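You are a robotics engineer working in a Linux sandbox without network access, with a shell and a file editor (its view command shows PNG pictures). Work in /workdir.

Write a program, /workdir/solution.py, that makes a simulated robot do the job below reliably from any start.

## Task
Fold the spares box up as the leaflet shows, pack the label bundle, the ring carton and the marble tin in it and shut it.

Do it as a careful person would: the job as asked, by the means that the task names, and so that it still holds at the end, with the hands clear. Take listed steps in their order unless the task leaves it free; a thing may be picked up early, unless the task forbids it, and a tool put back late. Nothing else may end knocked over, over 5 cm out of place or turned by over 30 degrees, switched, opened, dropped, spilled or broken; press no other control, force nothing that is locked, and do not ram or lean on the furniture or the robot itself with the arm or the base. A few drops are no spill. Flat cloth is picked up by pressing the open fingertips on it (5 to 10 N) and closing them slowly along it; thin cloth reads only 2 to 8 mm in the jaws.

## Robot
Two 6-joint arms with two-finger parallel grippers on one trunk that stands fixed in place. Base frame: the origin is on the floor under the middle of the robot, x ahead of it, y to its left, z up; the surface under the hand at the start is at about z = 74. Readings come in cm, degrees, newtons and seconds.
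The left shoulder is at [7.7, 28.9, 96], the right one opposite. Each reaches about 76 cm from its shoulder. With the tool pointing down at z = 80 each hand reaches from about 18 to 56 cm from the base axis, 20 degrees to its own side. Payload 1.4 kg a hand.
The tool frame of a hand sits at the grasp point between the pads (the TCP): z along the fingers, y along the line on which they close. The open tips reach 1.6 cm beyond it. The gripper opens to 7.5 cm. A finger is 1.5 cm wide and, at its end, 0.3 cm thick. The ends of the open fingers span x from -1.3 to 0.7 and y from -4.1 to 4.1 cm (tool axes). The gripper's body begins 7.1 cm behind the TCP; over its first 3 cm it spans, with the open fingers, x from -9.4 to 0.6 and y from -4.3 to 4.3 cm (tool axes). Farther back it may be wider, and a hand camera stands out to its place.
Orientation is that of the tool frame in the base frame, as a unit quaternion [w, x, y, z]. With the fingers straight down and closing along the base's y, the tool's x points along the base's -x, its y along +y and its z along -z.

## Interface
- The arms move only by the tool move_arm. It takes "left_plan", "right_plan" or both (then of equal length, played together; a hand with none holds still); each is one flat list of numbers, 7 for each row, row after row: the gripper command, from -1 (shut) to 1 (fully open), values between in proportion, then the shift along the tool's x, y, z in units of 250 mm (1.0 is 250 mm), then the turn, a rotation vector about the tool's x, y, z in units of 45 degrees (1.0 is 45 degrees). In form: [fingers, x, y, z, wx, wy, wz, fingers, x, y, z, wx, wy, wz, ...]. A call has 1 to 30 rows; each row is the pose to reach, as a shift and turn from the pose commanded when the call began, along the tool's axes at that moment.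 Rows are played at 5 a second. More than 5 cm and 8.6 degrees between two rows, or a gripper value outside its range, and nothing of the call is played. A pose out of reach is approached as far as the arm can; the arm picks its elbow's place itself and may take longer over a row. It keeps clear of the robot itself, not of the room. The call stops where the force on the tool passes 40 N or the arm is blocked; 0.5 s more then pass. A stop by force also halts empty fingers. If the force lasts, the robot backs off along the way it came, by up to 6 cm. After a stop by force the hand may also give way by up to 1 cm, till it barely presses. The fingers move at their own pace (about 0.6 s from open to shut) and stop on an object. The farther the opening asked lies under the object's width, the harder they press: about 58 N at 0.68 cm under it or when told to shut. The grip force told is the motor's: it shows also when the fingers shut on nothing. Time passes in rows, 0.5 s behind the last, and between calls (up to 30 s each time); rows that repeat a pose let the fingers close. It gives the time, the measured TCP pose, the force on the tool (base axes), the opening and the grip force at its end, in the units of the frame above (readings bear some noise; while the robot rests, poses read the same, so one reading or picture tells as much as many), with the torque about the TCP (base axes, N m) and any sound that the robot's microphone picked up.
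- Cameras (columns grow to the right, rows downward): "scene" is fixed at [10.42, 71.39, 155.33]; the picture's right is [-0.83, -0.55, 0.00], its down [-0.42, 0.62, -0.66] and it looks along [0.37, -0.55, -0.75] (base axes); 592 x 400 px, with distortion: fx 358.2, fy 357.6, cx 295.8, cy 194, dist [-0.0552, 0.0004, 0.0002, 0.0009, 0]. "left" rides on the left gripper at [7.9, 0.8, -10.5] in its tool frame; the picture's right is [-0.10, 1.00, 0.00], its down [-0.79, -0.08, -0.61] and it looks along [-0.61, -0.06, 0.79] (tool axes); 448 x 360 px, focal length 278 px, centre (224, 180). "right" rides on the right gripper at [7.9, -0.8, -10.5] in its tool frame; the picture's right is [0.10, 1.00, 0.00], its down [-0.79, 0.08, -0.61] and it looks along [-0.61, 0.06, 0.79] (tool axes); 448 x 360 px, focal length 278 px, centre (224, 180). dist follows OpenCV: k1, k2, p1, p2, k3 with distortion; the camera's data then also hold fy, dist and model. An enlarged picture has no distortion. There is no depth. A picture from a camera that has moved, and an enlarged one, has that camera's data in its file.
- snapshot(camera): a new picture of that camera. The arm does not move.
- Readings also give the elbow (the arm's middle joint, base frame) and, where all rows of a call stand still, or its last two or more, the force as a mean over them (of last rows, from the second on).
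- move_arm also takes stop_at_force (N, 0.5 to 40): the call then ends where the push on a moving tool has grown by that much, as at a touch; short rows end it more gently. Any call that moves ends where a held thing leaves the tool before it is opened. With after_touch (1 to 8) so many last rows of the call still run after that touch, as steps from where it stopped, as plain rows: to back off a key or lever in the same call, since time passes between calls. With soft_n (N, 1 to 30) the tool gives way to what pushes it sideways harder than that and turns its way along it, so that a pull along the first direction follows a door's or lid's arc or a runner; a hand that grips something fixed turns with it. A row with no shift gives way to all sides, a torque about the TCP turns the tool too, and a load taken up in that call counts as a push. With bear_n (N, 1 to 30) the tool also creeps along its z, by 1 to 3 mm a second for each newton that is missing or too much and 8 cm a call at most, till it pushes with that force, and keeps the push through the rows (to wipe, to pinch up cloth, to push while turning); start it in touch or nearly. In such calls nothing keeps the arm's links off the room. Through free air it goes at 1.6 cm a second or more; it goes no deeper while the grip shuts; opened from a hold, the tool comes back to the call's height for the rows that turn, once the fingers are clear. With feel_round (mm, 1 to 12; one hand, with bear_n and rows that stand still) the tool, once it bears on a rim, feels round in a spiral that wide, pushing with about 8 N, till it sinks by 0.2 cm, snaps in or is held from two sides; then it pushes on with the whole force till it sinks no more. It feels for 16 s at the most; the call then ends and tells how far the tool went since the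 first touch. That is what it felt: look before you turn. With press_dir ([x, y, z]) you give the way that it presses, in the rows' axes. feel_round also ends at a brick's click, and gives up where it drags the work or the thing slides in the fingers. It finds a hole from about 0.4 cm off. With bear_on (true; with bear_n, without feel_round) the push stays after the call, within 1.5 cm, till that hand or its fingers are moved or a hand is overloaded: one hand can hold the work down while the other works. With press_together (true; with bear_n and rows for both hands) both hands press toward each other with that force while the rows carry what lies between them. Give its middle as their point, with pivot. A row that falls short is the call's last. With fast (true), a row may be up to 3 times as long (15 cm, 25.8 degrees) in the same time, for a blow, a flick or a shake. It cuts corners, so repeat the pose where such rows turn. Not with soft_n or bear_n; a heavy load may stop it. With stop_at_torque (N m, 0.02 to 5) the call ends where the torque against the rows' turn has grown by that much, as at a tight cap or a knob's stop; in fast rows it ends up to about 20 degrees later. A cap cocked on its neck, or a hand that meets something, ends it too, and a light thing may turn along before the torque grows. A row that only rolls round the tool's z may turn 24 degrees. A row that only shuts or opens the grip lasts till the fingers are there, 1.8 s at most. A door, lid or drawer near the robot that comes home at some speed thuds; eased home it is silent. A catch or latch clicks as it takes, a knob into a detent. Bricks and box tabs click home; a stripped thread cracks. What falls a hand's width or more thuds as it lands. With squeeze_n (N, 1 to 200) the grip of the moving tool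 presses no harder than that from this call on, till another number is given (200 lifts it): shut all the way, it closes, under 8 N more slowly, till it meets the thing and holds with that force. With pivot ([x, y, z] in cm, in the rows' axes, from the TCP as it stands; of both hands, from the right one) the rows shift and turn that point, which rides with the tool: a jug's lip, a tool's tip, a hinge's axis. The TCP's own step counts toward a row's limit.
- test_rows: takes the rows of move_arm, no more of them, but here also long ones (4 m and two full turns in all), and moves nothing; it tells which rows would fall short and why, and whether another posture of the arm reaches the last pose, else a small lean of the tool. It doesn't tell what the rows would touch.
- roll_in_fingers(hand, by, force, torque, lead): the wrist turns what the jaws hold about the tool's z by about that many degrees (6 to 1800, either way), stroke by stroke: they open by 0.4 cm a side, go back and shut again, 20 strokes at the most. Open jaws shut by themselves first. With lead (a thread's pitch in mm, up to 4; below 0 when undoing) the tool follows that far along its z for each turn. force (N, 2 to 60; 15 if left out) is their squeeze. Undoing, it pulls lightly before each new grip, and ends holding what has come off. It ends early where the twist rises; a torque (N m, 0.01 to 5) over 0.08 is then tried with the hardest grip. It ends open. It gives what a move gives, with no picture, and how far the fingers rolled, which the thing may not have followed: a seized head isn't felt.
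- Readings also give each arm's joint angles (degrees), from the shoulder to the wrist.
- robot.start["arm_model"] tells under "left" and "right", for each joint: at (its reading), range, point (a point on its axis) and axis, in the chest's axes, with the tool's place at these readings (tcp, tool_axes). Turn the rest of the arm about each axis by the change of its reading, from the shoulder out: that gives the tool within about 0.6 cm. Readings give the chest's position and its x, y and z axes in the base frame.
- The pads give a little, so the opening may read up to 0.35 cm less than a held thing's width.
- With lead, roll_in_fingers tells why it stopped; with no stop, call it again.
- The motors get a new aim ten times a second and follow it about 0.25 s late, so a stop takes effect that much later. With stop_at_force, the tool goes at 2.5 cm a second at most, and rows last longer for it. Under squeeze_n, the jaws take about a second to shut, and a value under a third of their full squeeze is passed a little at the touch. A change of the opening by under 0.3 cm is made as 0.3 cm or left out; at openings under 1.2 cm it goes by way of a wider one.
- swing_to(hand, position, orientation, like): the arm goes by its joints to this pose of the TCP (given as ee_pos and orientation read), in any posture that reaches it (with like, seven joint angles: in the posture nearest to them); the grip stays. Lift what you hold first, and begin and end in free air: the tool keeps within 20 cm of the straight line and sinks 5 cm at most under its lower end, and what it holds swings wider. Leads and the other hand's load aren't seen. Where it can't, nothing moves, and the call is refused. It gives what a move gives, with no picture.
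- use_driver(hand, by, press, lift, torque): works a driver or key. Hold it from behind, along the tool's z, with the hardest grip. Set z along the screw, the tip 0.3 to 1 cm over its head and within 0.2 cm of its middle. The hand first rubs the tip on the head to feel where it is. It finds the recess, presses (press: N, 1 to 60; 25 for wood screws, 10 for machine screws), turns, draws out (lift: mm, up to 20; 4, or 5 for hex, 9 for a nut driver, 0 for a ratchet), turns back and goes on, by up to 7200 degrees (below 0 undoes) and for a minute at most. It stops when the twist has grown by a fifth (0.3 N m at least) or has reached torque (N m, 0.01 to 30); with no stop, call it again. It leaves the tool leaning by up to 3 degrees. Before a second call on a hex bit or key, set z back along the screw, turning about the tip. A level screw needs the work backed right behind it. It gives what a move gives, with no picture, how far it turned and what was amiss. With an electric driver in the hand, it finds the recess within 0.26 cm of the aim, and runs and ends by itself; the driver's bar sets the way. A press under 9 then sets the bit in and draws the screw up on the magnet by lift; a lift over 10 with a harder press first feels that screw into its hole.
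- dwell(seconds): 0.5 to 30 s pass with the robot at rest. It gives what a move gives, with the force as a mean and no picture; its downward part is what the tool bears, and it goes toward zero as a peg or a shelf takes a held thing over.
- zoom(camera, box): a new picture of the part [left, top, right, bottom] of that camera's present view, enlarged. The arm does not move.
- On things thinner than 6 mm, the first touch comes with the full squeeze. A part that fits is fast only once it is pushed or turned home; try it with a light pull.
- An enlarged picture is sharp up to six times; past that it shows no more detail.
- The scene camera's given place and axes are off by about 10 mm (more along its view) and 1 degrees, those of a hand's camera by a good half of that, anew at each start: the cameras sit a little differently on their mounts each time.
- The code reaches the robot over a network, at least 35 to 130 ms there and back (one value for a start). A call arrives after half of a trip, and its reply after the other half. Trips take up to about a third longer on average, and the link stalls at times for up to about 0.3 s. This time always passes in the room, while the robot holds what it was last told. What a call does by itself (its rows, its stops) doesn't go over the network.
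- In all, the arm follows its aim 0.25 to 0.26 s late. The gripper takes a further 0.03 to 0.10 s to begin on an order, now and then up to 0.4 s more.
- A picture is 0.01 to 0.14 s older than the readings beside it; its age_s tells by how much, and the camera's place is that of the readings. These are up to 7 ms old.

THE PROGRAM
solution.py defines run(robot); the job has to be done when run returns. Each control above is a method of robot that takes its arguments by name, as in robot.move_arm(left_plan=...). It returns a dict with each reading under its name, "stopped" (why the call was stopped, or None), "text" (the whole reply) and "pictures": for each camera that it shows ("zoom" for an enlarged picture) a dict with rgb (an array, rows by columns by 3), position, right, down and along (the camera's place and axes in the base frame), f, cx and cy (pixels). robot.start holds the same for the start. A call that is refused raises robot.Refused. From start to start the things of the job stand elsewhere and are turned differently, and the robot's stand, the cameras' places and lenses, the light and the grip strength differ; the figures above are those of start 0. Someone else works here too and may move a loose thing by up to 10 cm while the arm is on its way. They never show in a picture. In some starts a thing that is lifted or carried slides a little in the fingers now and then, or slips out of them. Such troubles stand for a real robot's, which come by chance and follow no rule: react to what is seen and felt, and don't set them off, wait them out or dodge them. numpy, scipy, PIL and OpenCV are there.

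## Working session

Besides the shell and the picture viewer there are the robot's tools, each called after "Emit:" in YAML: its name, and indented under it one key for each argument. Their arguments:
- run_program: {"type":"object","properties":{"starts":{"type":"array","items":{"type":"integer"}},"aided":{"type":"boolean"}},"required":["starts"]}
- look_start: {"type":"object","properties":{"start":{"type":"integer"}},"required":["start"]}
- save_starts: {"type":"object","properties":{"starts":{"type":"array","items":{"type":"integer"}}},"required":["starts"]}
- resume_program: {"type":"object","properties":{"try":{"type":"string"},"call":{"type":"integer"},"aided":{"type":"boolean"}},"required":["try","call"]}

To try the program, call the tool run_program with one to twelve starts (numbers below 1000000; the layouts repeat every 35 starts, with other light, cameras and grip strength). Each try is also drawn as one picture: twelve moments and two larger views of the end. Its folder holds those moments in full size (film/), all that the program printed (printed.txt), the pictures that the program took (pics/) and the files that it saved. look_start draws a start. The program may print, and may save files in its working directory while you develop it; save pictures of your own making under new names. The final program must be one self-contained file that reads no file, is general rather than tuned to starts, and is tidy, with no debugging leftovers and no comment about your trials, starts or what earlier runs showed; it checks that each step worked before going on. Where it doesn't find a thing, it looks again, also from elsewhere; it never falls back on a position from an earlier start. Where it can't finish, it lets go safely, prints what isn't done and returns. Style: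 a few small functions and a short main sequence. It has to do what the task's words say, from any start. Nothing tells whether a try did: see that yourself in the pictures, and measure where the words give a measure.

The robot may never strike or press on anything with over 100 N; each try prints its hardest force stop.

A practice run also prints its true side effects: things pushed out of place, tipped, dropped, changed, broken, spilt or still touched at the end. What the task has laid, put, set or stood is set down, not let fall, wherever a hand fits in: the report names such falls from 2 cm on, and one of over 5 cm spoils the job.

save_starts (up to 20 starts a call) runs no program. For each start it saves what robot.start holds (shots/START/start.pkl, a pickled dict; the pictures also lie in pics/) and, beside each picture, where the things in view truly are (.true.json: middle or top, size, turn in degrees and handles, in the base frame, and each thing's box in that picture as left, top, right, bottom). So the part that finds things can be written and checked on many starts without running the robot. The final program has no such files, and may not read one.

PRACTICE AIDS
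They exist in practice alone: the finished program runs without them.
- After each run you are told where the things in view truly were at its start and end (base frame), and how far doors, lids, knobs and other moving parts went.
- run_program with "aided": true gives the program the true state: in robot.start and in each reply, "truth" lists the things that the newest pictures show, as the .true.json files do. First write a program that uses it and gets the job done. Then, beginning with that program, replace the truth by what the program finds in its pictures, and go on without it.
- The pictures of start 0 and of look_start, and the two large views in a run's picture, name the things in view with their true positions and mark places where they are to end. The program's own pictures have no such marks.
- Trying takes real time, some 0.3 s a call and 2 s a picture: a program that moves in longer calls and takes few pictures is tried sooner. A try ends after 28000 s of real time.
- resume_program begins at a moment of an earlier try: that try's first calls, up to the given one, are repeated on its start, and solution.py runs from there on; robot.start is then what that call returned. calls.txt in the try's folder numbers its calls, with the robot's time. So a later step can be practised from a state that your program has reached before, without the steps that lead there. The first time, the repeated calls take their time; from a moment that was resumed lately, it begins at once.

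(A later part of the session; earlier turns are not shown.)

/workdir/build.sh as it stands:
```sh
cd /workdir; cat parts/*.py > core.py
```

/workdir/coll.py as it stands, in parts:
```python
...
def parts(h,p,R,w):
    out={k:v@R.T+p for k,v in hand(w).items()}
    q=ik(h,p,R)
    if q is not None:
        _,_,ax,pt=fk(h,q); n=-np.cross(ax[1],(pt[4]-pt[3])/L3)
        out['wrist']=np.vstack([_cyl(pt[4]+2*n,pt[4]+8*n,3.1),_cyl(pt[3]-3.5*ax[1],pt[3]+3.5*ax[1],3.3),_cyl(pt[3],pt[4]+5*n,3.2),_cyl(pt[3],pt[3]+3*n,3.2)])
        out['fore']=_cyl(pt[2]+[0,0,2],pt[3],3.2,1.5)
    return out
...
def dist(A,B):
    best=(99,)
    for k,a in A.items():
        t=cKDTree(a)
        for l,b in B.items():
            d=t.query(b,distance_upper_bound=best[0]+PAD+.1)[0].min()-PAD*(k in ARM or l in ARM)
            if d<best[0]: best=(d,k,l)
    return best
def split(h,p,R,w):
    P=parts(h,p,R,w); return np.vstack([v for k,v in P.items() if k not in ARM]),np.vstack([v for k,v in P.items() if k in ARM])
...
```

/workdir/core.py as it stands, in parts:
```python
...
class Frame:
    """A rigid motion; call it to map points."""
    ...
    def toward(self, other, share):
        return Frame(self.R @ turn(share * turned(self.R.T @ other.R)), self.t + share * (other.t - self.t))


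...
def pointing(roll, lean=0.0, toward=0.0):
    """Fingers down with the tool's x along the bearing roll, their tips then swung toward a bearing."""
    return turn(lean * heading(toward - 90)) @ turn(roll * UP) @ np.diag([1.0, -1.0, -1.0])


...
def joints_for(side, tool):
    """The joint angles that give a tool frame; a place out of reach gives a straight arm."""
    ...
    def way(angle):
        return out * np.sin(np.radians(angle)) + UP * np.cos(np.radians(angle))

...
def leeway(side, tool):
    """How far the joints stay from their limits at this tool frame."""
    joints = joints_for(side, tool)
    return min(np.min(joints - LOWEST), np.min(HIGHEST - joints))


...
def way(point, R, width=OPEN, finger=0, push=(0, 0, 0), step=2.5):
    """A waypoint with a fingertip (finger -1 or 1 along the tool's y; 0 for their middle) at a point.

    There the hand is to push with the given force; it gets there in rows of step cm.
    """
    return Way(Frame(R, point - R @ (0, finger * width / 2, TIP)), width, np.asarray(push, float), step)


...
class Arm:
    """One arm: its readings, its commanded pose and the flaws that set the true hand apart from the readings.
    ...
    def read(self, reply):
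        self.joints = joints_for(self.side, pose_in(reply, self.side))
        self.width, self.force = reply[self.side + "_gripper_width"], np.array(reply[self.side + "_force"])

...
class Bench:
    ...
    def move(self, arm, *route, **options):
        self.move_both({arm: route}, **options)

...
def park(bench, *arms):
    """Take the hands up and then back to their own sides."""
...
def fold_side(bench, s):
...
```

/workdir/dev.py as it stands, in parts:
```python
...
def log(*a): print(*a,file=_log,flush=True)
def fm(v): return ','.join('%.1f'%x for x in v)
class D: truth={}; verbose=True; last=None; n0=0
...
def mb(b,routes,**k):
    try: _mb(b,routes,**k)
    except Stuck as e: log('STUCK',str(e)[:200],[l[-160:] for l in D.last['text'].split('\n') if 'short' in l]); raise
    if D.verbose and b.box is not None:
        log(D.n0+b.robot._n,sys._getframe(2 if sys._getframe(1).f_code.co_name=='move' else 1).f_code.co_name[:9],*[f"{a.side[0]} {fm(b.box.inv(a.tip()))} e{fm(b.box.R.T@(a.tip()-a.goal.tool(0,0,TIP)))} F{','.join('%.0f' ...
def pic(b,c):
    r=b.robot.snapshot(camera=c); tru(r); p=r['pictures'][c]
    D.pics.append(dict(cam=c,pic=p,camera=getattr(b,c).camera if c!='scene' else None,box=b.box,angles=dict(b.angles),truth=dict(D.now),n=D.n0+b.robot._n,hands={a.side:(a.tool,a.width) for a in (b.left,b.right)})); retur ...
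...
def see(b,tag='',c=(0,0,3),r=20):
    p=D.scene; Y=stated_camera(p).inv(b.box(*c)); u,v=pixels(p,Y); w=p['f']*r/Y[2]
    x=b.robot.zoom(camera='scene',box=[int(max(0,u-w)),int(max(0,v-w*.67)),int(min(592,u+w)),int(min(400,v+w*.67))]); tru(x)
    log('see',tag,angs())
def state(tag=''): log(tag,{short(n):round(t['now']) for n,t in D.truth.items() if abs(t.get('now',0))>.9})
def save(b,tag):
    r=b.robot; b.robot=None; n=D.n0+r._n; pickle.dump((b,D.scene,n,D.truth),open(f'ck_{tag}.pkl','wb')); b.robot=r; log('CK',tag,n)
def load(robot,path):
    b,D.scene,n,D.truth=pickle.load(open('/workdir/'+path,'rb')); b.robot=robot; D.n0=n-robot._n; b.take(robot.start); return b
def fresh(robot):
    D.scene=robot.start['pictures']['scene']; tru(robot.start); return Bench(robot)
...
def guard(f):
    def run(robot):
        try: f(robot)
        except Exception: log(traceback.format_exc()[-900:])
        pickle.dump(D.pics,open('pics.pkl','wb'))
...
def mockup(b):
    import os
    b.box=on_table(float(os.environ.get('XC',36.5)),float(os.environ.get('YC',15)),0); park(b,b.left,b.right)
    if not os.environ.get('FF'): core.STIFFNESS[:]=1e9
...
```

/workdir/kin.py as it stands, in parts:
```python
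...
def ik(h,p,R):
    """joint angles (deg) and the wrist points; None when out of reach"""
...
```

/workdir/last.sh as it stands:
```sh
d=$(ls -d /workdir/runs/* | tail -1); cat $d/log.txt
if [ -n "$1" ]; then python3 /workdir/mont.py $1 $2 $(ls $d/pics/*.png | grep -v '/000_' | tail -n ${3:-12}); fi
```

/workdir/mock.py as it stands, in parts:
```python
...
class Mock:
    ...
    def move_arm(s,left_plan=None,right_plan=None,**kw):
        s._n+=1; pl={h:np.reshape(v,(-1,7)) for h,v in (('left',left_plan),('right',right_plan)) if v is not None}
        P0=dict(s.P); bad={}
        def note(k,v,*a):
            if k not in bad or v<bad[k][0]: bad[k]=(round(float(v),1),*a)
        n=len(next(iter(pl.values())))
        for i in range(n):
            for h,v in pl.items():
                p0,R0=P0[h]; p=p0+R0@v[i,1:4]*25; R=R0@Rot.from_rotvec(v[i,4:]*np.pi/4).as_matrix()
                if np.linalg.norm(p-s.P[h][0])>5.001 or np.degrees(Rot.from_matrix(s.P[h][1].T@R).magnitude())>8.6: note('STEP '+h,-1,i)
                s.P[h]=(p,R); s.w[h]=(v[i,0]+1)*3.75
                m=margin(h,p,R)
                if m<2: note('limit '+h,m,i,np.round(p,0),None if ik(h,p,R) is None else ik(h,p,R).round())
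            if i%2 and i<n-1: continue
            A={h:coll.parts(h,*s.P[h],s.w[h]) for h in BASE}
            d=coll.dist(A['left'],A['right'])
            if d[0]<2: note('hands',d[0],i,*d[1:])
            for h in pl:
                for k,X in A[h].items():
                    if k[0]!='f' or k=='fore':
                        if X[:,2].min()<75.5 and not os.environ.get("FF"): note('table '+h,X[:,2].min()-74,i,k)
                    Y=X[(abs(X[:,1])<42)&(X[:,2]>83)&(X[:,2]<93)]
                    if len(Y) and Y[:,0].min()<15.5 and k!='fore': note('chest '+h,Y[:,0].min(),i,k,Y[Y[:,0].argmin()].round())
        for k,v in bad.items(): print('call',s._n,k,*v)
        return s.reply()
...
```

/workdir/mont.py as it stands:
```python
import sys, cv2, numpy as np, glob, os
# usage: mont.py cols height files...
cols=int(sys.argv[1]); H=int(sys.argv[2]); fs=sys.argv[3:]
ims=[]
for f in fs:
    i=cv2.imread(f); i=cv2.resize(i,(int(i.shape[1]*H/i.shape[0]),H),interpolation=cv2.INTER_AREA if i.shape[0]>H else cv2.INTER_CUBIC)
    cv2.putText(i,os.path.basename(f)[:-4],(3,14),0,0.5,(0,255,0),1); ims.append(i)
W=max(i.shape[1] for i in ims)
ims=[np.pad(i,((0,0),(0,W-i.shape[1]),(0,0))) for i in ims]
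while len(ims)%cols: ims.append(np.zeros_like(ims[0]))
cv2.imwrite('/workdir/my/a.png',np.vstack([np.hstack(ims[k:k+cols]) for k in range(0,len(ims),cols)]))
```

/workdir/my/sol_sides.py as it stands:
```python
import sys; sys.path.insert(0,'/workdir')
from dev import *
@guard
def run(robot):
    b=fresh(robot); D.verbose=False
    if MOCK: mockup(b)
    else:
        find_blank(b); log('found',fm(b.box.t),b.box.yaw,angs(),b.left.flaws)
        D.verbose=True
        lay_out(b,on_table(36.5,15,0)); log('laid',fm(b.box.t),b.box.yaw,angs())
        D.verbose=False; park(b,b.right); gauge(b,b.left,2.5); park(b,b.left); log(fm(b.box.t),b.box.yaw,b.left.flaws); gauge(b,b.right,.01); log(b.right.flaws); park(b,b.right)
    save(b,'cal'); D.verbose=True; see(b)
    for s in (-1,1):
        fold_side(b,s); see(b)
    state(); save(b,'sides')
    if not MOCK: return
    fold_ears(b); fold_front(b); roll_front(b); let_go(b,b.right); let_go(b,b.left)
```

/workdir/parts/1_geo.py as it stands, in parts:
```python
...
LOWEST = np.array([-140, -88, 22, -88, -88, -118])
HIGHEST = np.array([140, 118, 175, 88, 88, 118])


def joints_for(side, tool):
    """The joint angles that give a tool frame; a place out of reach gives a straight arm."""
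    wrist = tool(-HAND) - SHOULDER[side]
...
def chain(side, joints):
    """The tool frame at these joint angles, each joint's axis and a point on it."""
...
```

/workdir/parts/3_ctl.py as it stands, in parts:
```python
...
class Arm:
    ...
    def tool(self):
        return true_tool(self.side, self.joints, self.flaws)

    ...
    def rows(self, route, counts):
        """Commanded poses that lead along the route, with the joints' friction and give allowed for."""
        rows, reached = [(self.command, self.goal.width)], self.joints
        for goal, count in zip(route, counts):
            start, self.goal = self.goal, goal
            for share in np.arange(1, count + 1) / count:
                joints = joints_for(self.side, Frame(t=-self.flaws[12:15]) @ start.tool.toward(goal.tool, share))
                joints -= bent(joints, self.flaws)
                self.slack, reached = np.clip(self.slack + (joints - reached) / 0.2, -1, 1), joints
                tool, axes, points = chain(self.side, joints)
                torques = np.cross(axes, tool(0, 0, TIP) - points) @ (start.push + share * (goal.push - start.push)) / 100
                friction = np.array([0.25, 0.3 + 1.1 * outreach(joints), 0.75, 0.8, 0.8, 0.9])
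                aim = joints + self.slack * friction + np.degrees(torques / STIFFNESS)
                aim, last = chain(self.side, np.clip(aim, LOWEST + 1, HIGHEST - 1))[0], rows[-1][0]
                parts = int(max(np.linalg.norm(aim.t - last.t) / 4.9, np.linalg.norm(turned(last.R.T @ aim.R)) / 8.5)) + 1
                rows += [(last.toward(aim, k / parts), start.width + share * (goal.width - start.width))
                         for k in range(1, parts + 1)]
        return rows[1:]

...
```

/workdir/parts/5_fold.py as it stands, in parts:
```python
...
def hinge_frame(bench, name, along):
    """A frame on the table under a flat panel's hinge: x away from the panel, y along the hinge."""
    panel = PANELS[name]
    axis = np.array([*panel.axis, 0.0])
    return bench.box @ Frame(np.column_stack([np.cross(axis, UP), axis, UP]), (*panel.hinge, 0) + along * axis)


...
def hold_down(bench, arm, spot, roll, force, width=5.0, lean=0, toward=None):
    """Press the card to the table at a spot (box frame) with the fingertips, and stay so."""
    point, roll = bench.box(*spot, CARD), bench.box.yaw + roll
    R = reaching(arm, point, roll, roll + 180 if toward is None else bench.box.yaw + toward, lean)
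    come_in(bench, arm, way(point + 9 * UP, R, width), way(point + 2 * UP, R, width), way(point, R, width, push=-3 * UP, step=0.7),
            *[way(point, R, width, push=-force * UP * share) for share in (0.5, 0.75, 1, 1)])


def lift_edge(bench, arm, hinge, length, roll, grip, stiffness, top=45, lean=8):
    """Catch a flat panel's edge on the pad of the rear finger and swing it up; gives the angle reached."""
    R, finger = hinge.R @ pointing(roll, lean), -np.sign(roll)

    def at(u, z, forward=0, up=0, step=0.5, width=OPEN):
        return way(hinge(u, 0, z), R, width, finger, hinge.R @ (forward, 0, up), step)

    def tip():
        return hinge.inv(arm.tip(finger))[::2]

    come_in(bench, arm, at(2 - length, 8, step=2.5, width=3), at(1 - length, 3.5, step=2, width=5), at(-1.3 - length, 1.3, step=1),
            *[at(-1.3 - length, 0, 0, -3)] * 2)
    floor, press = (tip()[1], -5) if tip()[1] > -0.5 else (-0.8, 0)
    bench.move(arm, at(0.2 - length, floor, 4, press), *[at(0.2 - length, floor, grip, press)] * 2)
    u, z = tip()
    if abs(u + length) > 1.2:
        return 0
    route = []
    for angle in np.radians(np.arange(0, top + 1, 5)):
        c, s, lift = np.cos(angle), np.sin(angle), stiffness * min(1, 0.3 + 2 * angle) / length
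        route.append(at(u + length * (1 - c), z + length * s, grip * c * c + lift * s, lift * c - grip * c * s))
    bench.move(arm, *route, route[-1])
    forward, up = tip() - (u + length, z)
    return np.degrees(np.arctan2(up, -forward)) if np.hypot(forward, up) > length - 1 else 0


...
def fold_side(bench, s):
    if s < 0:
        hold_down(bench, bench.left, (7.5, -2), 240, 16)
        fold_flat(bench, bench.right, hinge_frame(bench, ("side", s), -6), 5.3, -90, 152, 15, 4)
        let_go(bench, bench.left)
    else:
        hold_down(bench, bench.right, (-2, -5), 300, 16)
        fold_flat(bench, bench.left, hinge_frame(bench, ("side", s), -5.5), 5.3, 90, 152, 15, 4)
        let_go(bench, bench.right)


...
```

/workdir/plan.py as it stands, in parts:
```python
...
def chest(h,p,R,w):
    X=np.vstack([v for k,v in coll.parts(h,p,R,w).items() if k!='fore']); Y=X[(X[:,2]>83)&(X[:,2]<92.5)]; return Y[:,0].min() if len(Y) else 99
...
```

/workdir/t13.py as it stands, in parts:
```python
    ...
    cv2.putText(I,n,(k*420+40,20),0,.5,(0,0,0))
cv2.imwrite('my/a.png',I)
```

```bash
cd /workdir && cp my/sol_sides.py solution.py && python3 - <<'E'
s=open('parts/5_fold.py').read()
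s=s.replace("hold_down(bench, bench.left, (7.5, -2), 240, 16)","hold_down(bench, bench.left, (6.5, -1), 260, 16, 0, 25, 250)")
s=s.replace("hold_down(bench, bench.right, (-2, -5), 300, 16)","hold_down(bench, bench.right, (-4, 2), 275, 16, 0, 25, 50)").replace('hinge_frame(bench, ("side", s), -5.5)','hinge_frame(bench, ("side", s), -3)')
open('parts/5_fold.py','w').write(s)
s=open('mock.py').read()
s=s.replace("if d[0]<2:","if d[0]<1.2:").replace("Y[:,0].min()<15.5","Y[:,0].min()<16.2")
open('mock.py','w').write(s)
E
sh build.sh; for y in 11 18; do echo YC $y; FF=1 YC=$y python3 mock.py 17; done; grep -v '^[0-9]' tmp/log.txt | tail -3;  awk '{print $1,$2}' tmp/log.txt | tr '\n' ';' | cut -c1-900
```

```text
YC 11
call 39 hands -1.8 29 cam wrist
call 40 hands -1.9 5 cam wrist
call 42 hands -2.0 0 cam wrist
start 17 calls 61
YC 18
call 25 limit right 1.2 7 [28. 12. 78.] [62. 79. 23. 81. 88. -8.]
call 27 limit right 1.2 0 [27.  9. 75.] [62. 83. 23. 84. 89. -8.]
call 39 hands -1.9 29 cam wrist
call 40 hands -1.9 2 cam wrist
call 42 hands -1.9 2 cam wrist
start 17 calls 61
wait 
wait 
wait 
CK cal;see [37.7,15.2;3 come_in;4 come_in;5 lift_edge;6 lift_edge;7 press_ove;wait ;9 press_ove;10 let_go;11 let_go;see ;13 come_in;14 come_in;15 lift_edge;16 lift_edge;17 press_ove;wait ;19 press_ove;20 let_go;21 let_go;see ;{} ;CK sides;23 come_in;25 come_in;wait ;27 fold_ear;29 come_in;wait ;31 fold_ear;32 let_go;33 let_go;34 come_in;36 come_in;wait ;38 fold_ear;40 come_in;wait ;42 fold_ear;43 let_go;44 let_go;45 come_in;46 come_in;47 lift_edge;48 lift_edge;49 press_ove;wait ;51 press_ove;52 let_go;53 come_in;54 roll_fron;55 roll_fron;56 roll_fron;57 roll_fron;58 roll_fron;59 roll_fron;60 let_go;61 let_go;
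```

```bash
cd /workdir && cat > solution.py <<'E'
import sys; sys.path.insert(0,'/workdir')
from dev import *
@guard
def run(robot):
    b=load(robot,'runs/035_start17/ck_cal.pkl'); D.now=D.truth
    for s in (-1,1):
        fold_side(b,s); see(b)
    state(); save(b,'sides')
E
sed -n '44,49p' runs/035_start17/calls.txt
```

```text
44 68.2 s move_arm
45 68.3 s snapshot
46 72.4 s move_arm
47 72.5 s zoom
48 77.9 s move_arm
49 82.3 s move_arm
```

Emit:
resume_program:
  try: "runs/035_start17"
  call: 46
  aided: true

```text
start 17: the program ran to its end; ended at 84 s after 2 calls; force stops 0; side effects: sp box is still touched; picture: runs/037_start17/film.png
truly, at the start (base frame, cm): spares box middle [37.7, 15.2, 74.1], turned -9.0 degrees; label bundle middle [38.2, -11.5, 74.9], turned -142.0 degrees; spares box inside top [37.8, 15.3, 74.3], turned -9.0 degrees; ring carton middle [27.7, -28.0, 75.0], turned -120.0 degrees; marble tin middle [27.5, -10.7, 75.0], turned -42.0 degrees; spares box back wall middle [39.4, 25.6, 74.1], turned to 0.0 degrees (shut 90.0, open 0.0); spares box left side middle [25.1, 17.2, 74.1], turned to 0.0 degrees (shut 90.0, open 0.0); spares box front wall middle [36.1, 4.7, 74.1], turned to -0.0 degrees (shut 90.0, open 0.0); spares box left back ear middle [26.7, 27.5, 74.1], turned to 0.0 degrees (shut 90.0, open 0.0); spares box wall top middle [35.6, 1.8, 74.1], turned to -0.0 degrees (shut 90.0, open 0.0); spares box right side middle [50.4, 13.2, 74.1], turned to 0.0 degrees (shut 90.0, open 0.0); spares box left front ear middle [23.4, 6.8, 74.1], turned to -0.0 degrees (shut 90.0, open 0.0); spares box inner wall middle [35.1, -1.1, 74.1], turned to 0.0 degrees (shut 90.0, open 0.0); spares box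 right back ear middle [52.0, 23.6, 74.1], turned to 0.0 degrees (shut 90.0, open 0.0); spares box right front ear middle [48.7, 2.8, 74.1], turned to -0.0 degrees (shut 90.0, open 0.0); spares box lid middle [40.9, 35.6, 74.1], turned to 0.0 degrees (shut 90.0, open 0.0)
truly, at the end (base frame, cm): spares box middle [36.8, 14.8, 74.1], turned -3.0 degrees; label bundle middle [38.2, -11.5, 74.9], turned -142.0 degrees; spares box inside top [36.8, 14.9, 74.3], turned -3.0 degrees; ring carton middle [27.7, -28.0, 75.0], turned -120.0 degrees; marble tin middle [27.5, -10.7, 75.0], turned -42.0 degrees; spares box left front ear middle [23.5, 4.9, 74.2], turned to 0.0 degrees (shut 90.0, open 0.0); spares box right side middle [49.6, 14.2, 74.2], turned to 0.0 degrees (shut 90.0, open 0.0); spares box left side middle [24.0, 15.4, 74.2], turned to 0.0 degrees (shut 90.0, open 0.0); spares box right front ear middle [49.1, 3.7, 74.2], turned to 0.0 degrees (shut 90.0, open 0.0); spares box front wall middle [36.3, 4.2, 74.2], turned to 0.0 degrees (shut 90.0, open 0.0); spares box right back ear middle [50.1, 24.7, 74.2], turned to 0.0 degrees (shut 90.0, open 0.0); spares box back wall middle [37.3, 25.3, 74.1], turned to 0.0 degrees (shut 90.0, open 0.0); spares box wall top middle [36.2, 1.2, 74.2], turned to -0.0 degrees (shut 90.0, open 0.0); spares box inner wall middle [36.0, -1.7, 74.2], turned to 0.0 degrees (shut 90.0, open 0.0); spares box left back ear middle [24.5, 25.9, 74.2], turned to 0.0 degrees (shut 90.0, open 0.0); spares box lid middle [37.8, 35.4, 74.1], turned to -0.0 degrees (shut 90.0, open 0.0)
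truly, parts that move: spares box back wall turns from 90 (shut) to 0 (open) degrees: 0 at the start, 0 to 0 on the way, 0 at the end; spares box left side turns from 90 (shut) to 0 (open) degrees: 0 at the start, 0 to 0 on the way, 0 at the end; spares box front wall turns from 90 (shut) to 0 (open) degrees: -0 at the start, -0 to -0 on the way, 0 at the end; spares box left back ear turns from 90 (shut) to 0 (open) degrees: 0 at the start, 0 to 0 on the way, 0 at the end; spares box wall top turns from 90 (shut) to 0 (open) degrees: -0 at the start, -0 to -0 on the way, -0 at the end; spares box right side turns from 90 (shut) to 0 (open) degrees: 0 at the start, 0 to 0 on the way, 0 at the end; spares box left front ear turns from 90 (shut) to 0 (open) degrees: -0 at the start, -0 to -0 on the way, 0 at the end; spares box inner wall turns from 90 (shut) to 0 (open) degrees: 0 at the start, 0 to 0 on the way, 0 at the end
```

```bash
cd /workdir && ./last.sh | cut -c1-300
```

```text
48 come_in l 5.9,-1.0,0.0 e-0.6,0.0,-0.3 F1,1,20 w0.0 [36.8,14.8 -3] 
STUCK a pose was out of reach ["right hand out of reach, approached as far as the arm can: row 25 (row 25: the arm would meet the robot's body; short by 0.6 cm and 0.0 degrees)"]
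m, at(2 - length, 8, step=2.5, width=3), at(1 - length, 3.5, step=2, width=5), at(-1.3 - length, 1.3, step=1),
    ~~~~~~~^^^^^^^^^^^^^^^^^^^^^^^^^^^^^^^^^^^^^^^^^^^^^^^^^^^^^^^^^^^^^^^^^^^^^^^^^^^^^^^^^^^^^^^^^^^^^^^^^^^^^^^^^^^^^^^^^^^^^^^^
            *[at(-1.3 - length, 0, 0, -3)] * 2)
            ^^^^^^^^^^^^^^^^^^^^^^^^^^^^^^^^^^^
  File "/workdir/core.py", line 652, in come_in
    bench.move(arm, aside(bench, arm, route[0]), *route, **options)
    ~~~~~~~~~~^^^^^^^^^^^^^^^^^^^^^^^^^^^^^^^^^^^^^^^^^^^^^^^^^^^^^
  File "/workdir/core.py", line 474, in move
    self.move_both({arm: route}, **options)
    ~~~~~~~~~~~~~~^^^^^^^^^^^^^^^^^^^^^^^^^
  File "/workdir/dev.py", line 30, in mb
    try: _mb(b,routes,**k)
         ~~~^^^^^^^^^^^^^^
  File "/workdir/core.py", line 488, in move_both
    raise Stuck(reply["stopped"] or "a pose was out of reach")
core.Stuck: a pose was out of reach
```

```bash
cd /workdir && cp solution.py my/sol_sides2.py && cat > solution.py <<'E'
import sys; sys.path.insert(0,'/workdir')
from dev import *; import coll
@guard
def run(robot):
    b=fresh(robot); D.verbose=False; rng=np.random.default_rng(1); out=[]
    park(b,b.left,b.right); t0=time.time()
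    def plan(a,rows):
        c=a.command; n=a.plan(rows); a.command=c; return n
    while len(out)<500 and time.time()-t0<300:
        a=b.left if len(out)%2 else b.right; sg=1 if a is b.left else -1
        R=pointing(rng.uniform(0,360),rng.uniform(0,25),rng.uniform(0,360)); w=rng.choice([0,7.5])
        y=sg*rng.uniform(-16,28); z=rng.uniform(73,84)
        T=way(np.array([30,y,z]),R).tool; m=min(v[:,0].min() for k,v in coll.parts(a.side,T.t,T.R,w).items() if k!='fore')
        Bs=[way(np.array([30-m+k,y,z]),R).tool for k in np.linspace(22,11,28)]
        if min(leeway(a.side,x) for x in Bs)<4: continue
        rows=[(Frame(t=(0,0,0))@a.command.toward(Bs[0],.5),w),(Bs[0],w)]+[(x,w) for x in Bs]
        try: r=robot.test_rows(**{a.side+'_plan':plan(a,rows)})
        except robot.Refused as e: log('ref',str(e)[:200]); continue
        out.append((a.side,[x.t for x in Bs],R,w,r['text']))
    pickle.dump(out,open('hits.pkl','wb')); log(len(out),time.time()-t0)
E
echo
```

```text
(no output)
```

Emit:
run_program:
  starts: [17]
  aided: true

```text
start 17: the program ran to its end; ended at 47 s after 501 calls; force stops 0; side effects: none; picture: runs/038_start17/film.png
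truly, at the start (base frame, cm): spares box middle [37.7, 15.2, 74.1], turned -9.0 degrees; label bundle middle [38.2, -11.5, 74.9], turned -142.0 degrees; spares box inside top [37.8, 15.3, 74.3], turned -9.0 degrees; ring carton middle [27.7, -28.0, 75.0], turned -120.0 degrees; marble tin middle [27.5, -10.7, 75.0], turned -42.0 degrees; spares box back wall middle [39.4, 25.6, 74.1], turned to 0.0 degrees (shut 90.0, open 0.0); spares box left side middle [25.1, 17.2, 74.1], turned to 0.0 degrees (shut 90.0, open 0.0); spares box front wall middle [36.1, 4.7, 74.1], turned to -0.0 degrees (shut 90.0, open 0.0); spares box left back ear middle [26.7, 27.5, 74.1], turned to 0.0 degrees (shut 90.0, open 0.0); spares box wall top middle [35.6, 1.8, 74.1], turned to -0.0 degrees (shut 90.0, open 0.0); spares box right side middle [50.4, 13.2, 74.1], turned to 0.0 degrees (shut 90.0, open 0.0); spares box left front ear middle [23.4, 6.8, 74.1], turned to -0.0 degrees (shut 90.0, open 0.0); spares box inner wall middle [35.1, -1.1, 74.1], turned to 0.0 degrees (shut 90.0, open 0.0); spares box right back ear middle [52.0, 23.6, 74.1], turned to 0.0 degrees (shut 90.0, open 0.0); spares box right front ear middle [48.7, 2.8, 74.1], turned to -0.0 degrees (shut 90.0, open 0.0); spares box lid middle [40.9, 35.6, 74.1], turned to 0.0 degrees (shut 90.0, open 0.0)
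truly, at the end (base frame, cm): spares box middle [37.7, 15.2, 74.1], turned -9.0 degrees; label bundle middle [38.2, -11.5, 74.9], turned -142.0 degrees; spares box inside top [37.8, 15.3, 74.3], turned -9.0 degrees; ring carton middle [27.7, -28.0, 75.0], turned -120.0 degrees; marble tin middle [27.5, -10.7, 75.0], turned -42.0 degrees; spindle gear middle [38.9, -38.5, 77.5], turned -90.0 degrees; spares box left lid wing middle [29.4, 37.7, 74.1], turned to 0.0 degrees (shut 90.0, open 0.0); big gear middle [29.4, -46.5, 77.0], turned -90.0 degrees; spares box lid middle [40.9, 35.6, 74.1], turned to 0.0 degrees (shut 90.0, open 0.0); filling nozzle middle [33.4, 53.0, 76.5], turned -90.0 degrees; spares box left back ear middle [26.7, 27.5, 74.1], turned to 0.0 degrees (shut 90.0, open 0.0); spares box lid flap middle [42.4, 45.0, 74.1], turned to -0.0 degrees (shut 90.0, open 0.0); spindle gear middle [47.4, -38.5, 77.5], turned -90.0 degrees; idler gear middle [40.4, -47.5, 75.4], turned -90.0 degrees; filling nozzle middle [40.9, 53.0, 76.5], turned -90.0 degrees; spares box back wall middle [39.4, 25.6, 74.1], turned to 0.0 degrees (shut 90.0, open 0.0)
truly, parts that move: spares box back wall turns from 90 (shut) to 0 (open) degrees: 0 at the start, 0 to 0 on the way, 0 at the end; spares box left side turns from 90 (shut) to 0 (open) degrees: 0 at the start, 0 to 0 on the way, 0 at the end; spares box front wall turns from 90 (shut) to 0 (open) degrees: -0 at the start, -0 to -0 on the way, -0 at the end; spares box left back ear turns from 90 (shut) to 0 (open) degrees: 0 at the start, 0 to 0 on the way, 0 at the end; spares box wall top turns from 90 (shut) to 0 (open) degrees: -0 at the start, -0 to -0 on the way, -0 at the end; spares box right side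 turns from 90 (shut) to 0 (open) degrees: 0 at the start, 0 to 0 on the way, 0 at the end; spares box left front ear turns from 90 (shut) to 0 (open) degrees: -0 at the start, -0 to -0 on the way, -0 at the end; spares box inner wall turns from 90 (shut) to 0 (open) degrees: 0 at the start, 0 to 0 on the way, 0 at the end
```

```bash
cd /workdir && ./last.sh | cut -c1-300; cat > t16.py <<'E'
import pickle,re,numpy as np,sys,glob,collections; import coll; from kin import *
import cv2
H=pickle.load(open(sorted(glob.glob('runs/*/hits.pkl'))[-1],'rb')); S=[]; c=collections.Counter()
for side,Bs,R,w,txt in H:
    m=re.search(r"would fall short: row (\d+).*?\(row \d+: ([^;]*); short by ([\d.]+)",txt)
    if not m: c['free']+=1; S.append((0,side,Bs[-1],R,w)); continue
    c[m.group(2)]+=1; k=int(m.group(1))-3
    if k<1 or 'body' not in m.group(2): c['skip']+=1; continue
    S.append((1,side,Bs[k]+[float(m.group(3)),0,0],R,w))
print(c); pickle.dump(S,open('my/body.pkl','wb'))
I=np.full((480,1000,3),255,np.uint8); col=dict(fp=(0,0,255),fm=(0,0,255),body=(0,160,0),cam=(255,0,0),wrist=(0,0,0))
for g in range(8,24): cv2.line(I,((g-8)*30,0),((g-8)*30,480),(220,)*3); cv2.putText(I,str(g),((g-8)*30,475),0,.35,(0,0,0)); cv2.line(I,(500+(g-8)*30,0),(500+(g-8)*30,480),(220,)*3)
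for g in range(74,112,2): cv2.putText(I,str(g),(0,470-(g-74)*12),0,.35,(0,0,0))
for g in range(-30,40,10): cv2.putText(I,str(g),(500,240-g*6),0,.35,(0,0,0))
for hit,side,p,R,w in S:
    P=coll.parts(side,p,R,w); n=min(P,key=lambda n:P[n][:,0].min() if n!='fore' else 99); q=P[n][P[n][:,0].argmin()]
    for at in ((int((q[0]-8)*30),int(470-(q[2]-74)*12)),(int(500+(q[0]-8)*30),int(240-q[1]*6))): cv2.circle(I,at,3,col[n],-1 if hit else 1)
cv2.imwrite('my/a.png',I)
E
python3 t16.py
```

```text
500 81.05286002159119
Counter({"the arm would meet the robot's body": 358, 'free': 131, 'joint 6 at its end (1 is at the shoulder)': 11, 'skip': 11})
```

View /workdir/my/a.png

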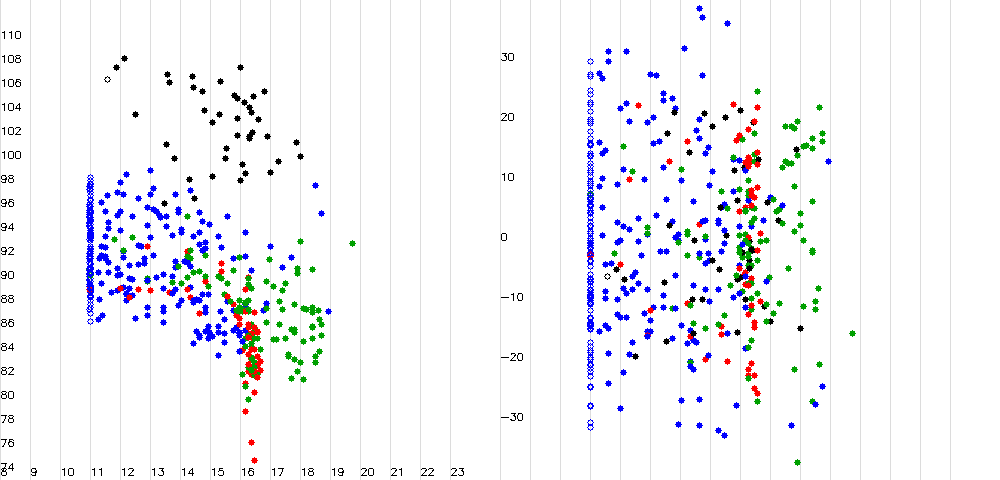

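```bash
cd /workdir && cat > t17.py <<'E'
import pickle,numpy as np,coll,itertools
from scipy.optimize import least_squares
np.set_printoptions(precision=1,suppress=True,linewidth=200)
S=pickle.load(open('my/body.pkl','rb')); h=np.array([s[0] for s in S])==1
def gap(P,x):
    dx=np.maximum(P[:,0]-x[0],0); dz=np.maximum(P[:,2]-x[1],0)
    return np.where((dx>0)|(dz>0),np.hypot(dx,dz),np.maximum(P[:,0]-x[0],P[:,2]-x[1])).min()
C=[{k:v[::2] for k,v in coll.parts(s[1],*s[2:]).items()} for s in S]
u=np.array([c for c in itertools.product(np.linspace(0,1,8),np.linspace(0,1,8),(0,1))])
def G(x):
    out=[]
    for s,c in zip(S,C):
        lo,hi=np.array([x[3],-x[5],x[6]]),np.array([x[4],x[5],x[7]]); B=(lo+u*(hi-lo))@s[3].T+s[2]
        out.append([gap(c['fp'],x)-x[2],gap(c['fm'],x)-x[2],gap(c['body'],x)-x[2],gap(c['cam'],x)-x[8],gap(B,x)-x[2]])
    return np.array(out)
def res(x):
    g=G(x).min(1); return np.where(h,g,np.minimum(g,0))
x=least_squares(res,[14.5,85,2,-9.6,.6,5.5,-8.7,-6.5,1.5],loss='soft_l1',f_scale=.3,diff_step=1e-3,max_nfev=30).x
r=res(x); print(x,np.percentile(r,[0,1,10,90,95,99,100]),np.bincount(G(x).argmin(1)[h]))
from kin import *
for s,e in sorted(zip(S,r),key=lambda a:-a[1])[:12]: print(round(e,1),s[1],s[2],s[4],ik(s[1],s[2],s[3]))
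E
python3 t17.py
```

```text
[17.3 87.7 -1.  -9.2  0.6  6.2 -7.1 -3.9 -1.9] [-1.6 -1.2 -0.4  0.4  0.7  2.8  3.3] [ 40  30  22  31 235]
3.3 right [ 20.8 -14.2  84.7] 0.0 [ 25.3  13.  129.   58.1  77.5  93.3]
3.2 left [20.8 13.7 84.9] 0.0 [ 47.2  15.5 120.6  57.   77.7 -49.8]
3.2 right [ 20.5 -20.   85.1] 0.0 [ 31.6  17.7 122.9  61.6  79.4 -29.8]
3.1 right [ 20.6 -25.2  84. ] 0.0 [ -0.1   2.9 140.5  46.   75.5   9. ]
2.8 left [20.  26.7 79.6] 0.0 [  5.4   9.4 145.   34.5  84.3   4.6]
2.8 right [ 19.9 -24.5  84.7] 0.0 [ 11.    0.5 139.2  49.   82.8   8.7]
2.4 right [19.5 -5.9 85.3] 0.0 [ 49.   22.  111.9  52.1  73.9  13.7]
2.2 right [ 19.9 -16.6  84.4] 0.0 [ 38.2  16.8 123.5  55.2  82.3  -3.6]
2.2 left [19.4  9.8 83.5] 0.0 [ 38.8  17.5 125.2  42.6  65.7   7.1]
1.9 left [20.9 27.1 84.6] 0.0 [ 23.  -11.8 147.1  45.3  89.8 -46.8]
1.8 right [20.7  1.9 84.9] 0.0 [ 66.   25.3 103.3  43.5  92.8   5.3]
1.7 right [ 20.6 -16.3  83.2] 0.0 [ 39.5  20.7 121.7  55.3  78.6 -27.8]
```

```bash
cd /workdir && python3 - <<'E'
s=open('parts/1_geo.py').read()
s+='''def clear_of_chest(tool):
    """The tool frame, moved forward as far as the robot needs to keep the hand off its chest."""
    corners = tool(HAND_CORNERS)
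    return Frame(t=(np.max(CHEST[0] - corners[corners[:, 2] < CHEST[1], 0], initial=0), 0, 0)) @ tool


'''
s=s.replace('''HIGHEST = np.array([140, 118, 175, 88, 88, 118])
''','''HIGHEST = np.array([140, 118, 175, 88, 88, 118])
HAND_CORNERS = np.array([(x, s * y, z) for s in (-1, 1) for x, y, z in (
    (0.6, 4, 1.6), (0.6, 6.2, -4), (-9.2, 6.2, -4), (-9.2, 6.2, -7), (0.6, 6.2, -7), (9.5, 2, -10.5))])
CHEST = (16.6, 88)
''')
open('parts/1_geo.py','w').write(s)
s=open('parts/3_ctl.py').read()
s=s.replace("aim, last = chain(self.side, np.clip(aim, LOWEST + 1, HIGHEST - 1))[0], rows[-1][0]","aim, last = clear_of_chest(chain(self.side, np.clip(aim, LOWEST + 1, HIGHEST - 1))[0]), rows[-1][0]")
open('parts/3_ctl.py','w').write(s)
s=open('parts/5_fold.py').read()
s=s.replace("-1.3 - length","-1.1 - length")
open('parts/5_fold.py','w').write(s)
E
tail -c 400 parts/1_geo.py | cat -A | tail -4; sh build.sh; sed -i 's/on_table(36.5,15,0)/on_table(37.5,15,0)/' my/sol_sides.py; cp my/sol_sides.py solution.py; sed -i "s/'XC',36.5/'XC',37.5/" dev.py; FF=1 python3 mock.py 17
```

```text
    corners = tool(HAND_CORNERS)$
    return Frame(t=(np.max(CHEST[0] - corners[corners[:, 2] < CHEST[1], 0], initial=0), 0, 0)) @ tool$
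$
$
call 39 hands -1.9 28 cam wrist
call 40 hands -1.9 5 cam wrist
call 42 hands -1.9 0 cam wrist
start 17 calls 61
```

Emit:
run_program:
  starts: [17]
  aided: true

```text
start 17: the program ran to its end; ended at 92 s after 52 calls; force stops 0; side effects: sp box is still touched; picture: runs/039_start17/film.png
truly, at the start (base frame, cm): spares box middle [37.7, 15.2, 74.1], turned -9.0 degrees; label bundle middle [38.2, -11.5, 74.9], turned -142.0 degrees; spares box inside top [37.8, 15.3, 74.3], turned -9.0 degrees; ring carton middle [27.7, -28.0, 75.0], turned -120.0 degrees; marble tin middle [27.5, -10.7, 75.0], turned -42.0 degrees; spares box back wall middle [39.4, 25.6, 74.1], turned to 0.0 degrees (shut 90.0, open 0.0); spares box left side middle [25.1, 17.2, 74.1], turned to 0.0 degrees (shut 90.0, open 0.0); spares box front wall middle [36.1, 4.7, 74.1], turned to -0.0 degrees (shut 90.0, open 0.0); spares box left back ear middle [26.7, 27.5, 74.1], turned to 0.0 degrees (shut 90.0, open 0.0); spares box wall top middle [35.6, 1.8, 74.1], turned to -0.0 degrees (shut 90.0, open 0.0); spares box right side middle [50.4, 13.2, 74.1], turned to 0.0 degrees (shut 90.0, open 0.0); spares box left front ear middle [23.4, 6.8, 74.1], turned to -0.0 degrees (shut 90.0, open 0.0); spares box inner wall middle [35.1, -1.1, 74.1], turned to 0.0 degrees (shut 90.0, open 0.0); spares box right back ear middle [52.0, 23.6, 74.1], turned to 0.0 degrees (shut 90.0, open 0.0); spares box right front ear middle [48.7, 2.8, 74.1], turned to -0.0 degrees (shut 90.0, open 0.0); spares box lid middle [40.9, 35.6, 74.1], turned to 0.0 degrees (shut 90.0, open 0.0)
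truly, at the end (base frame, cm): spares box middle [37.5, 14.8, 74.1], turned -2.0 degrees; label bundle middle [38.2, -11.5, 74.9], turned -142.0 degrees; spares box inside top [37.5, 15.0, 74.3], turned -2.0 degrees; ring carton middle [27.7, -28.0, 75.0], turned -120.0 degrees; marble tin middle [27.5, -10.7, 75.0], turned -42.0 degrees; spares box right side middle [50.3, 14.3, 74.2], turned to 0.0 degrees (shut 90.0, open 0.0); spares box left front ear middle [24.3, 4.8, 74.2], turned to 0.0 degrees (shut 90.0, open 0.0); spares box right front ear middle [49.9, 3.9, 74.2], turned to 0.0 degrees (shut 90.0, open 0.0); spares box front wall middle [37.1, 4.3, 74.2], turned to 0.0 degrees (shut 90.0, open 0.0); spares box left side middle [24.7, 15.3, 74.1], turned to -0.0 degrees (shut 90.0, open 0.0); spares box right back ear middle [50.7, 24.8, 74.2], turned to 0.0 degrees (shut 90.0, open 0.0); spares box back wall middle [37.9, 25.4, 74.1], turned to 0.0 degrees (shut 90.0, open 0.0); spares box wall top middle [37.0, 1.3, 74.2], turned to -0.0 degrees (shut 90.0, open 0.0); spares box inner wall middle [36.9, -1.7, 74.2], turned to 0.0 degrees (shut 90.0, open 0.0); spares box left back ear middle [25.1, 25.8, 74.2], turned to 0.0 degrees (shut 90.0, open 0.0); spares box lid middle [38.3, 35.4, 74.2], turned to -0.0 degrees (shut 90.0, open 0.0)
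truly, parts that move: spares box back wall turns from 90 (shut) to 0 (open) degrees: 0 at the start, 0 to 0 on the way, 0 at the end; spares box left side turns from 90 (shut) to 0 (open) degrees: 0 at the start, 0 to 0 on the way, -0 at the end; spares box front wall turns from 90 (shut) to 0 (open) degrees: -0 at the start, -0 to -0 on the way, 0 at the end; spares box left back ear turns from 90 (shut) to 0 (open) degrees: 0 at the start, 0 to 0 on the way, 0 at the end; spares box wall top turns from 90 (shut) to 0 (open) degrees: -0 at the start, -0 to -0 on the way, -0 at the end; spares box right side turns from 90 (shut) to 0 (open) degrees: 0 at the start, 0 to 0 on the way, 0 at the end; spares box left front ear turns from 90 (shut) to 0 (open) degrees: -0 at the start, -0 to -0 on the way, 0 at the end; spares box inner wall turns from 90 (shut) to 0 (open) degrees: 0 at the start, 0 to 0 on the way, 0 at the end
```

```bash
cd /workdir && ./last.sh | cut -c1-300
```

```text
found 38.1,15.5,74.0 -9.973998935828366 [37.7,15.2 -9]  [ 0.43 -0.56 -0.41 -0.46 -2.01 -0.29  0.01  0.06 -0.08  0.07 -0.03 -0.02 -0.02  0.18  0.04 -0.02]
4 park l -11.2,22.0,17.1 e-0.1,0.1,0.1 F3,1,0 w7.5 
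5 view_blan r -3.1,-15.0,14.6 e-0.1,-0.0,-0.4 F-3,-4,-1 w7.5 
7 slide l -0.5,17.6,0.1 e-0.5,-0.4,0.1 F-1,-1,8 w0.0 r -0.2,-16.8,-0.3 e-0.2,-0.5,-0.3 F-2,-2,6 w0.0 
8 slide l -3.6,17.0,0.2 e-0.0,-0.1,0.1 F6,0,8 w0.0 r 2.4,-17.0,-0.4 e0.0,-0.3,-0.1 F-7,-2,8 w0.0 [37.5,14.9 -2] 
9 slide l -3.3,17.2,4.4 e0.3,0.2,0.2 F0,-1,-2 w0.0 r 2.4,-16.7,3.8 e0.1,0.3,0.2 F0,0,-1 w0.0 
10 park r -6.7,-48.8,16.8 e-0.2,0.2,-0.2 F1,0,-0 w7.5 
11 view_blan l -2.7,8.9,16.8 e0.3,-0.1,-0.2 F-0,-0,-1 w7.5 
laid 37.7,14.6,74.0 -2.111646332615017 
37.1,14.4,74.0 -2.75317076961487 [ 0.03 -0.4   2.58 -3.28 -1.98  0.07  0.33 -0.03 -0.41  0.22 -0.27 -0.38 -0.02  0.01  0.37 -1.03]
[-0.63  0.64  0.66 -1.19  0.49 -3.2  -0.33 -0.07  0.31 -0.18 -0.35  0.05 -0.78 -0.22  0.3  -0.98]
CK cal 47
see  
49 come_in l 5.9,-1.0,0.0 e-0.6,0.0,-0.3 F1,2,20 w0.0 
50 come_in r -13.0,-6.5,0.5 e-0.1,-0.5,-0.0 F-0,0,8 w7.5 
51 lift_edge r -12.5,-6.5,0.3 e-1.0,-0.5,-0.2 F-8,-3,6 w7.5 
52 lift_edge r -8.0,-6.2,4.6 e2.9,-0.2,0.4 F1,1,-2 w7.5 [37.5,14.8 -2] 
STUCK a pose was out of reach ['right hand out of reach, approached as far as the arm can: row 8 (row 8: the arm would meet the other arm; short by 1.0 cm and 0.0 degrees)']
File "/workdir/core.py", line 736, in fold_side
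    fold_flat(bench, bench.right, hinge_frame(bench, ("side", s), -6), 5.3, -90, 152, 15, 4)
    ~~~~~~~~~^^^^^^^^^^^^^^^^^^^^^^^^^^^^^^^^^^^^^^^^^^^^^^^^^^^^^^^^^^^^^^^^^^^^^^^^^^^^^^^
  File "/workdir/core.py", line 728, in fold_flat
    let_go(bench, arm)
    ~~~~~~^^^^^^^^^^^^
  File "/workdir/core.py", line 669, in let_go
    bench.move(arm, *easing, above, *[aside(bench, arm, above)] * leave)
    ~~~~~~~~~~^^^^^^^^^^^^^^^^^^^^^^^^^^^^^^^^^^^^^^^^^^^^^^^^^^^^^^^^^^
  File "/workdir/core.py", line 483, in move
    self.move_both({arm: route}, **options)
    ~~~~~~~~~~~~~~^^^^^^^^^^^^^^^^^^^^^^^^^
  File "/workdir/dev.py", line 30, in mb
    try: _mb(b,routes,**k)
         ~~~^^^^^^^^^^^^^^
  File "/workdir/core.py", line 497, in move_both
    raise Stuck(reply["stopped"] or "a pose was out of reach")
core.Stuck: a pose was out of reach
```

```bash
cd /workdir && python3 - <<'E'
s=open('dev.py').read()
s=s.replace("""[l[-160:] for l in D.last['text'].split('\\n') if 'short' in l]); raise""","""[l[-110:] for l in D.last['text'].split('\\n') if 'short' in l]); why(b,routes); raise""")
s=s.replace("def pic(b,c):","""D.rows={}; _plan=Arm.plan
def plan(a,rows): D.rows[a.side]=rows; return _plan(a,rows)
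Arm.plan=plan
def why(b,routes):
    import re,coll; m=re.search(r'\\(row (\\d+): the arm would meet',D.last['text'])
    if not m: return
    P={a.side:(D.rows[a.side][int(m.group(1))-1] if a in routes else D.rows[a.side][-1])[0] for a in (b.left,b.right)}
    log('model gap',coll.dist(*[coll.parts(h,P[h].t,P[h].R,7.5) for h in P]),*[h[0]+' '+fm(P[h].t)+' j'+fm(joints_for(h,P[h])) for h in P])
def pic(b,c):""")
s=s.replace("log(traceback.format_exc()[-900:])","log(*[f'{f.name}:{f.lineno}' for f in traceback.extract_tb(sys.exc_info()[2])][1:],repr(sys.exc_info()[1])[:200])")
open('dev.py','w').write(s)
s=open('parts/5_fold.py').read()
s=s.replace("""    floor, press = (tip()[1], -5) if tip()[1] > -0.5 else (-0.8, 0)
    bench.move(arm, at(0.2 - length, floor, 4, press), *[at(0.2 - length, floor, grip, press)] * 2)
""","""    floor, press = (tip()[1], -3) if tip()[1] > -0.5 else (-0.8, 0)
    bench.move(arm, at(0.2 - length, floor, grip, press), *[at(0.2 - length, floor, grip - 2 * press, press)] * 2)
""")
open('parts/5_fold.py','w').write(s)
E
sh build.sh; sed 's/035_start17/039_start17/' my/sol_sides2.py > solution.py; sed -n '45,48p' runs/039_start17/calls.txt
```

```text
45 68.9 s snapshot
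46 73.0 s move_arm
47 73.0 s zoom
48 78.7 s move_arm
```

Emit:
resume_program:
  try: "runs/039_start17"
  call: 46
  aided: true

```text
start 17: the program ran to its end; ended at 92 s after 5 calls; force stops 0; side effects: sp box is still touched; picture: runs/040_start17/film.png
truly, at the start (base frame, cm): spares box middle [37.7, 15.2, 74.1], turned -9.0 degrees; label bundle middle [38.2, -11.5, 74.9], turned -142.0 degrees; spares box inside top [37.8, 15.3, 74.3], turned -9.0 degrees; ring carton middle [27.7, -28.0, 75.0], turned -120.0 degrees; marble tin middle [27.5, -10.7, 75.0], turned -42.0 degrees; spares box back wall middle [39.4, 25.6, 74.1], turned to 0.0 degrees (shut 90.0, open 0.0); spares box left side middle [25.1, 17.2, 74.1], turned to 0.0 degrees (shut 90.0, open 0.0); spares box front wall middle [36.1, 4.7, 74.1], turned to -0.0 degrees (shut 90.0, open 0.0); spares box left back ear middle [26.7, 27.5, 74.1], turned to 0.0 degrees (shut 90.0, open 0.0); spares box wall top middle [35.6, 1.8, 74.1], turned to -0.0 degrees (shut 90.0, open 0.0); spares box right side middle [50.4, 13.2, 74.1], turned to 0.0 degrees (shut 90.0, open 0.0); spares box left front ear middle [23.4, 6.8, 74.1], turned to -0.0 degrees (shut 90.0, open 0.0); spares box inner wall middle [35.1, -1.1, 74.1], turned to 0.0 degrees (shut 90.0, open 0.0); spares box right back ear middle [52.0, 23.6, 74.1], turned to 0.0 degrees (shut 90.0, open 0.0); spares box right front ear middle [48.7, 2.8, 74.1], turned to -0.0 degrees (shut 90.0, open 0.0); spares box lid middle [40.9, 35.6, 74.1], turned to 0.0 degrees (shut 90.0, open 0.0)
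truly, at the end (base frame, cm): spares box middle [37.9, 14.6, 74.1], turned 0.0 degrees; label bundle middle [38.2, -11.5, 74.9], turned -142.0 degrees; spares box inside top [37.9, 14.8, 74.3], turned 0.0 degrees; ring carton middle [27.7, -28.0, 75.0], turned -120.0 degrees; marble tin middle [27.5, -10.7, 75.0], turned -42.0 degrees; spares box right side middle [50.7, 14.6, 74.2], turned to 0.0 degrees (shut 90.0, open 0.0); spares box left front ear middle [25.0, 4.2, 74.2], turned to 0.0 degrees (shut 90.0, open 0.0); spares box right front ear middle [50.6, 4.1, 74.2], turned to 0.0 degrees (shut 90.0, open 0.0); spares box front wall middle [37.8, 4.1, 74.2], turned to 0.0 degrees (shut 90.0, open 0.0); spares box right back ear middle [50.7, 25.1, 74.2], turned to 0.0 degrees (shut 90.0, open 0.0); spares box left side middle [25.0, 14.7, 74.1], turned to -0.0 degrees (shut 90.0, open 0.0); spares box back wall middle [37.9, 25.2, 74.2], turned to 0.0 degrees (shut 90.0, open 0.0); spares box wall top middle [37.8, 1.1, 74.2], turned to -0.0 degrees (shut 90.0, open 0.0); spares box inner wall middle [37.8, -1.9, 74.2], turned to 0.0 degrees (shut 90.0, open 0.0); spares box left back ear middle [25.1, 25.2, 74.2], turned to 0.0 degrees (shut 90.0, open 0.0); spares box lid middle [38.0, 35.3, 74.2], turned to -0.0 degrees (shut 90.0, open 0.0)
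truly, parts that move: spares box back wall turns from 90 (shut) to 0 (open) degrees: 0 at the start, 0 to 0 on the way, 0 at the end; spares box left side turns from 90 (shut) to 0 (open) degrees: 0 at the start, 0 to 0 on the way, -0 at the end; spares box front wall turns from 90 (shut) to 0 (open) degrees: -0 at the start, -0 to -0 on the way, 0 at the end; spares box left back ear turns from 90 (shut) to 0 (open) degrees: 0 at the start, 0 to 0 on the way, 0 at the end; spares box wall top turns from 90 (shut) to 0 (open) degrees: -0 at the start, -0 to -0 on the way, -0 at the end; spares box right side turns from 90 (shut) to 0 (open) degrees: 0 at the start, 0 to 0 on the way, 0 at the end; spares box left front ear turns from 90 (shut) to 0 (open) degrees: -0 at the start, -0 to -0 on the way, 0 at the end; spares box inner wall turns from 90 (shut) to 0 (open) degrees: 0 at the start, 0 to 0 on the way, 0 at the end
```

```bash
cd /workdir && ./last.sh | cut -c1-300
```

```text
48 come_in l 6.0,-0.9,-0.0 e-0.5,0.1,-0.3 F0,1,20 w0.0 [37.5,14.9 -2] 
49 come_in r -12.9,-6.4,0.5 e-0.1,-0.4,-0.0 F-0,-0,8 w7.5 
50 lift_edge r -11.1,-6.5,0.5 e0.4,-0.5,-0.0 F-12,-4,5 w7.5 [37.6,14.8 -2] 
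51 lift_edge r -7.0,-6.1,4.5 e2.5,-0.1,0.2 F-0,-1,-1 w7.5 [37.9,14.6 0] 
STUCK a pose was out of reach ['oached as far as the arm can: row 8 (row 8: the arm would meet the other arm; short by 0.5 cm and 0.0 degrees)']
model gap (np.float64(1.8494691776381833), 'fore', 'wrist') l 41.5,16.6,69.5 j-8.4,59.5,89.8,43.6,-13.0,-85.3 r 30.3,9.0,86.2 j64.6,49.4,62.0,61.8,-12.5,-20.9
run:7 fold_side:736 fold_flat:728 let_go:669 move:483 mb:30 move_both:497 Stuck('a pose was out of reach')
```

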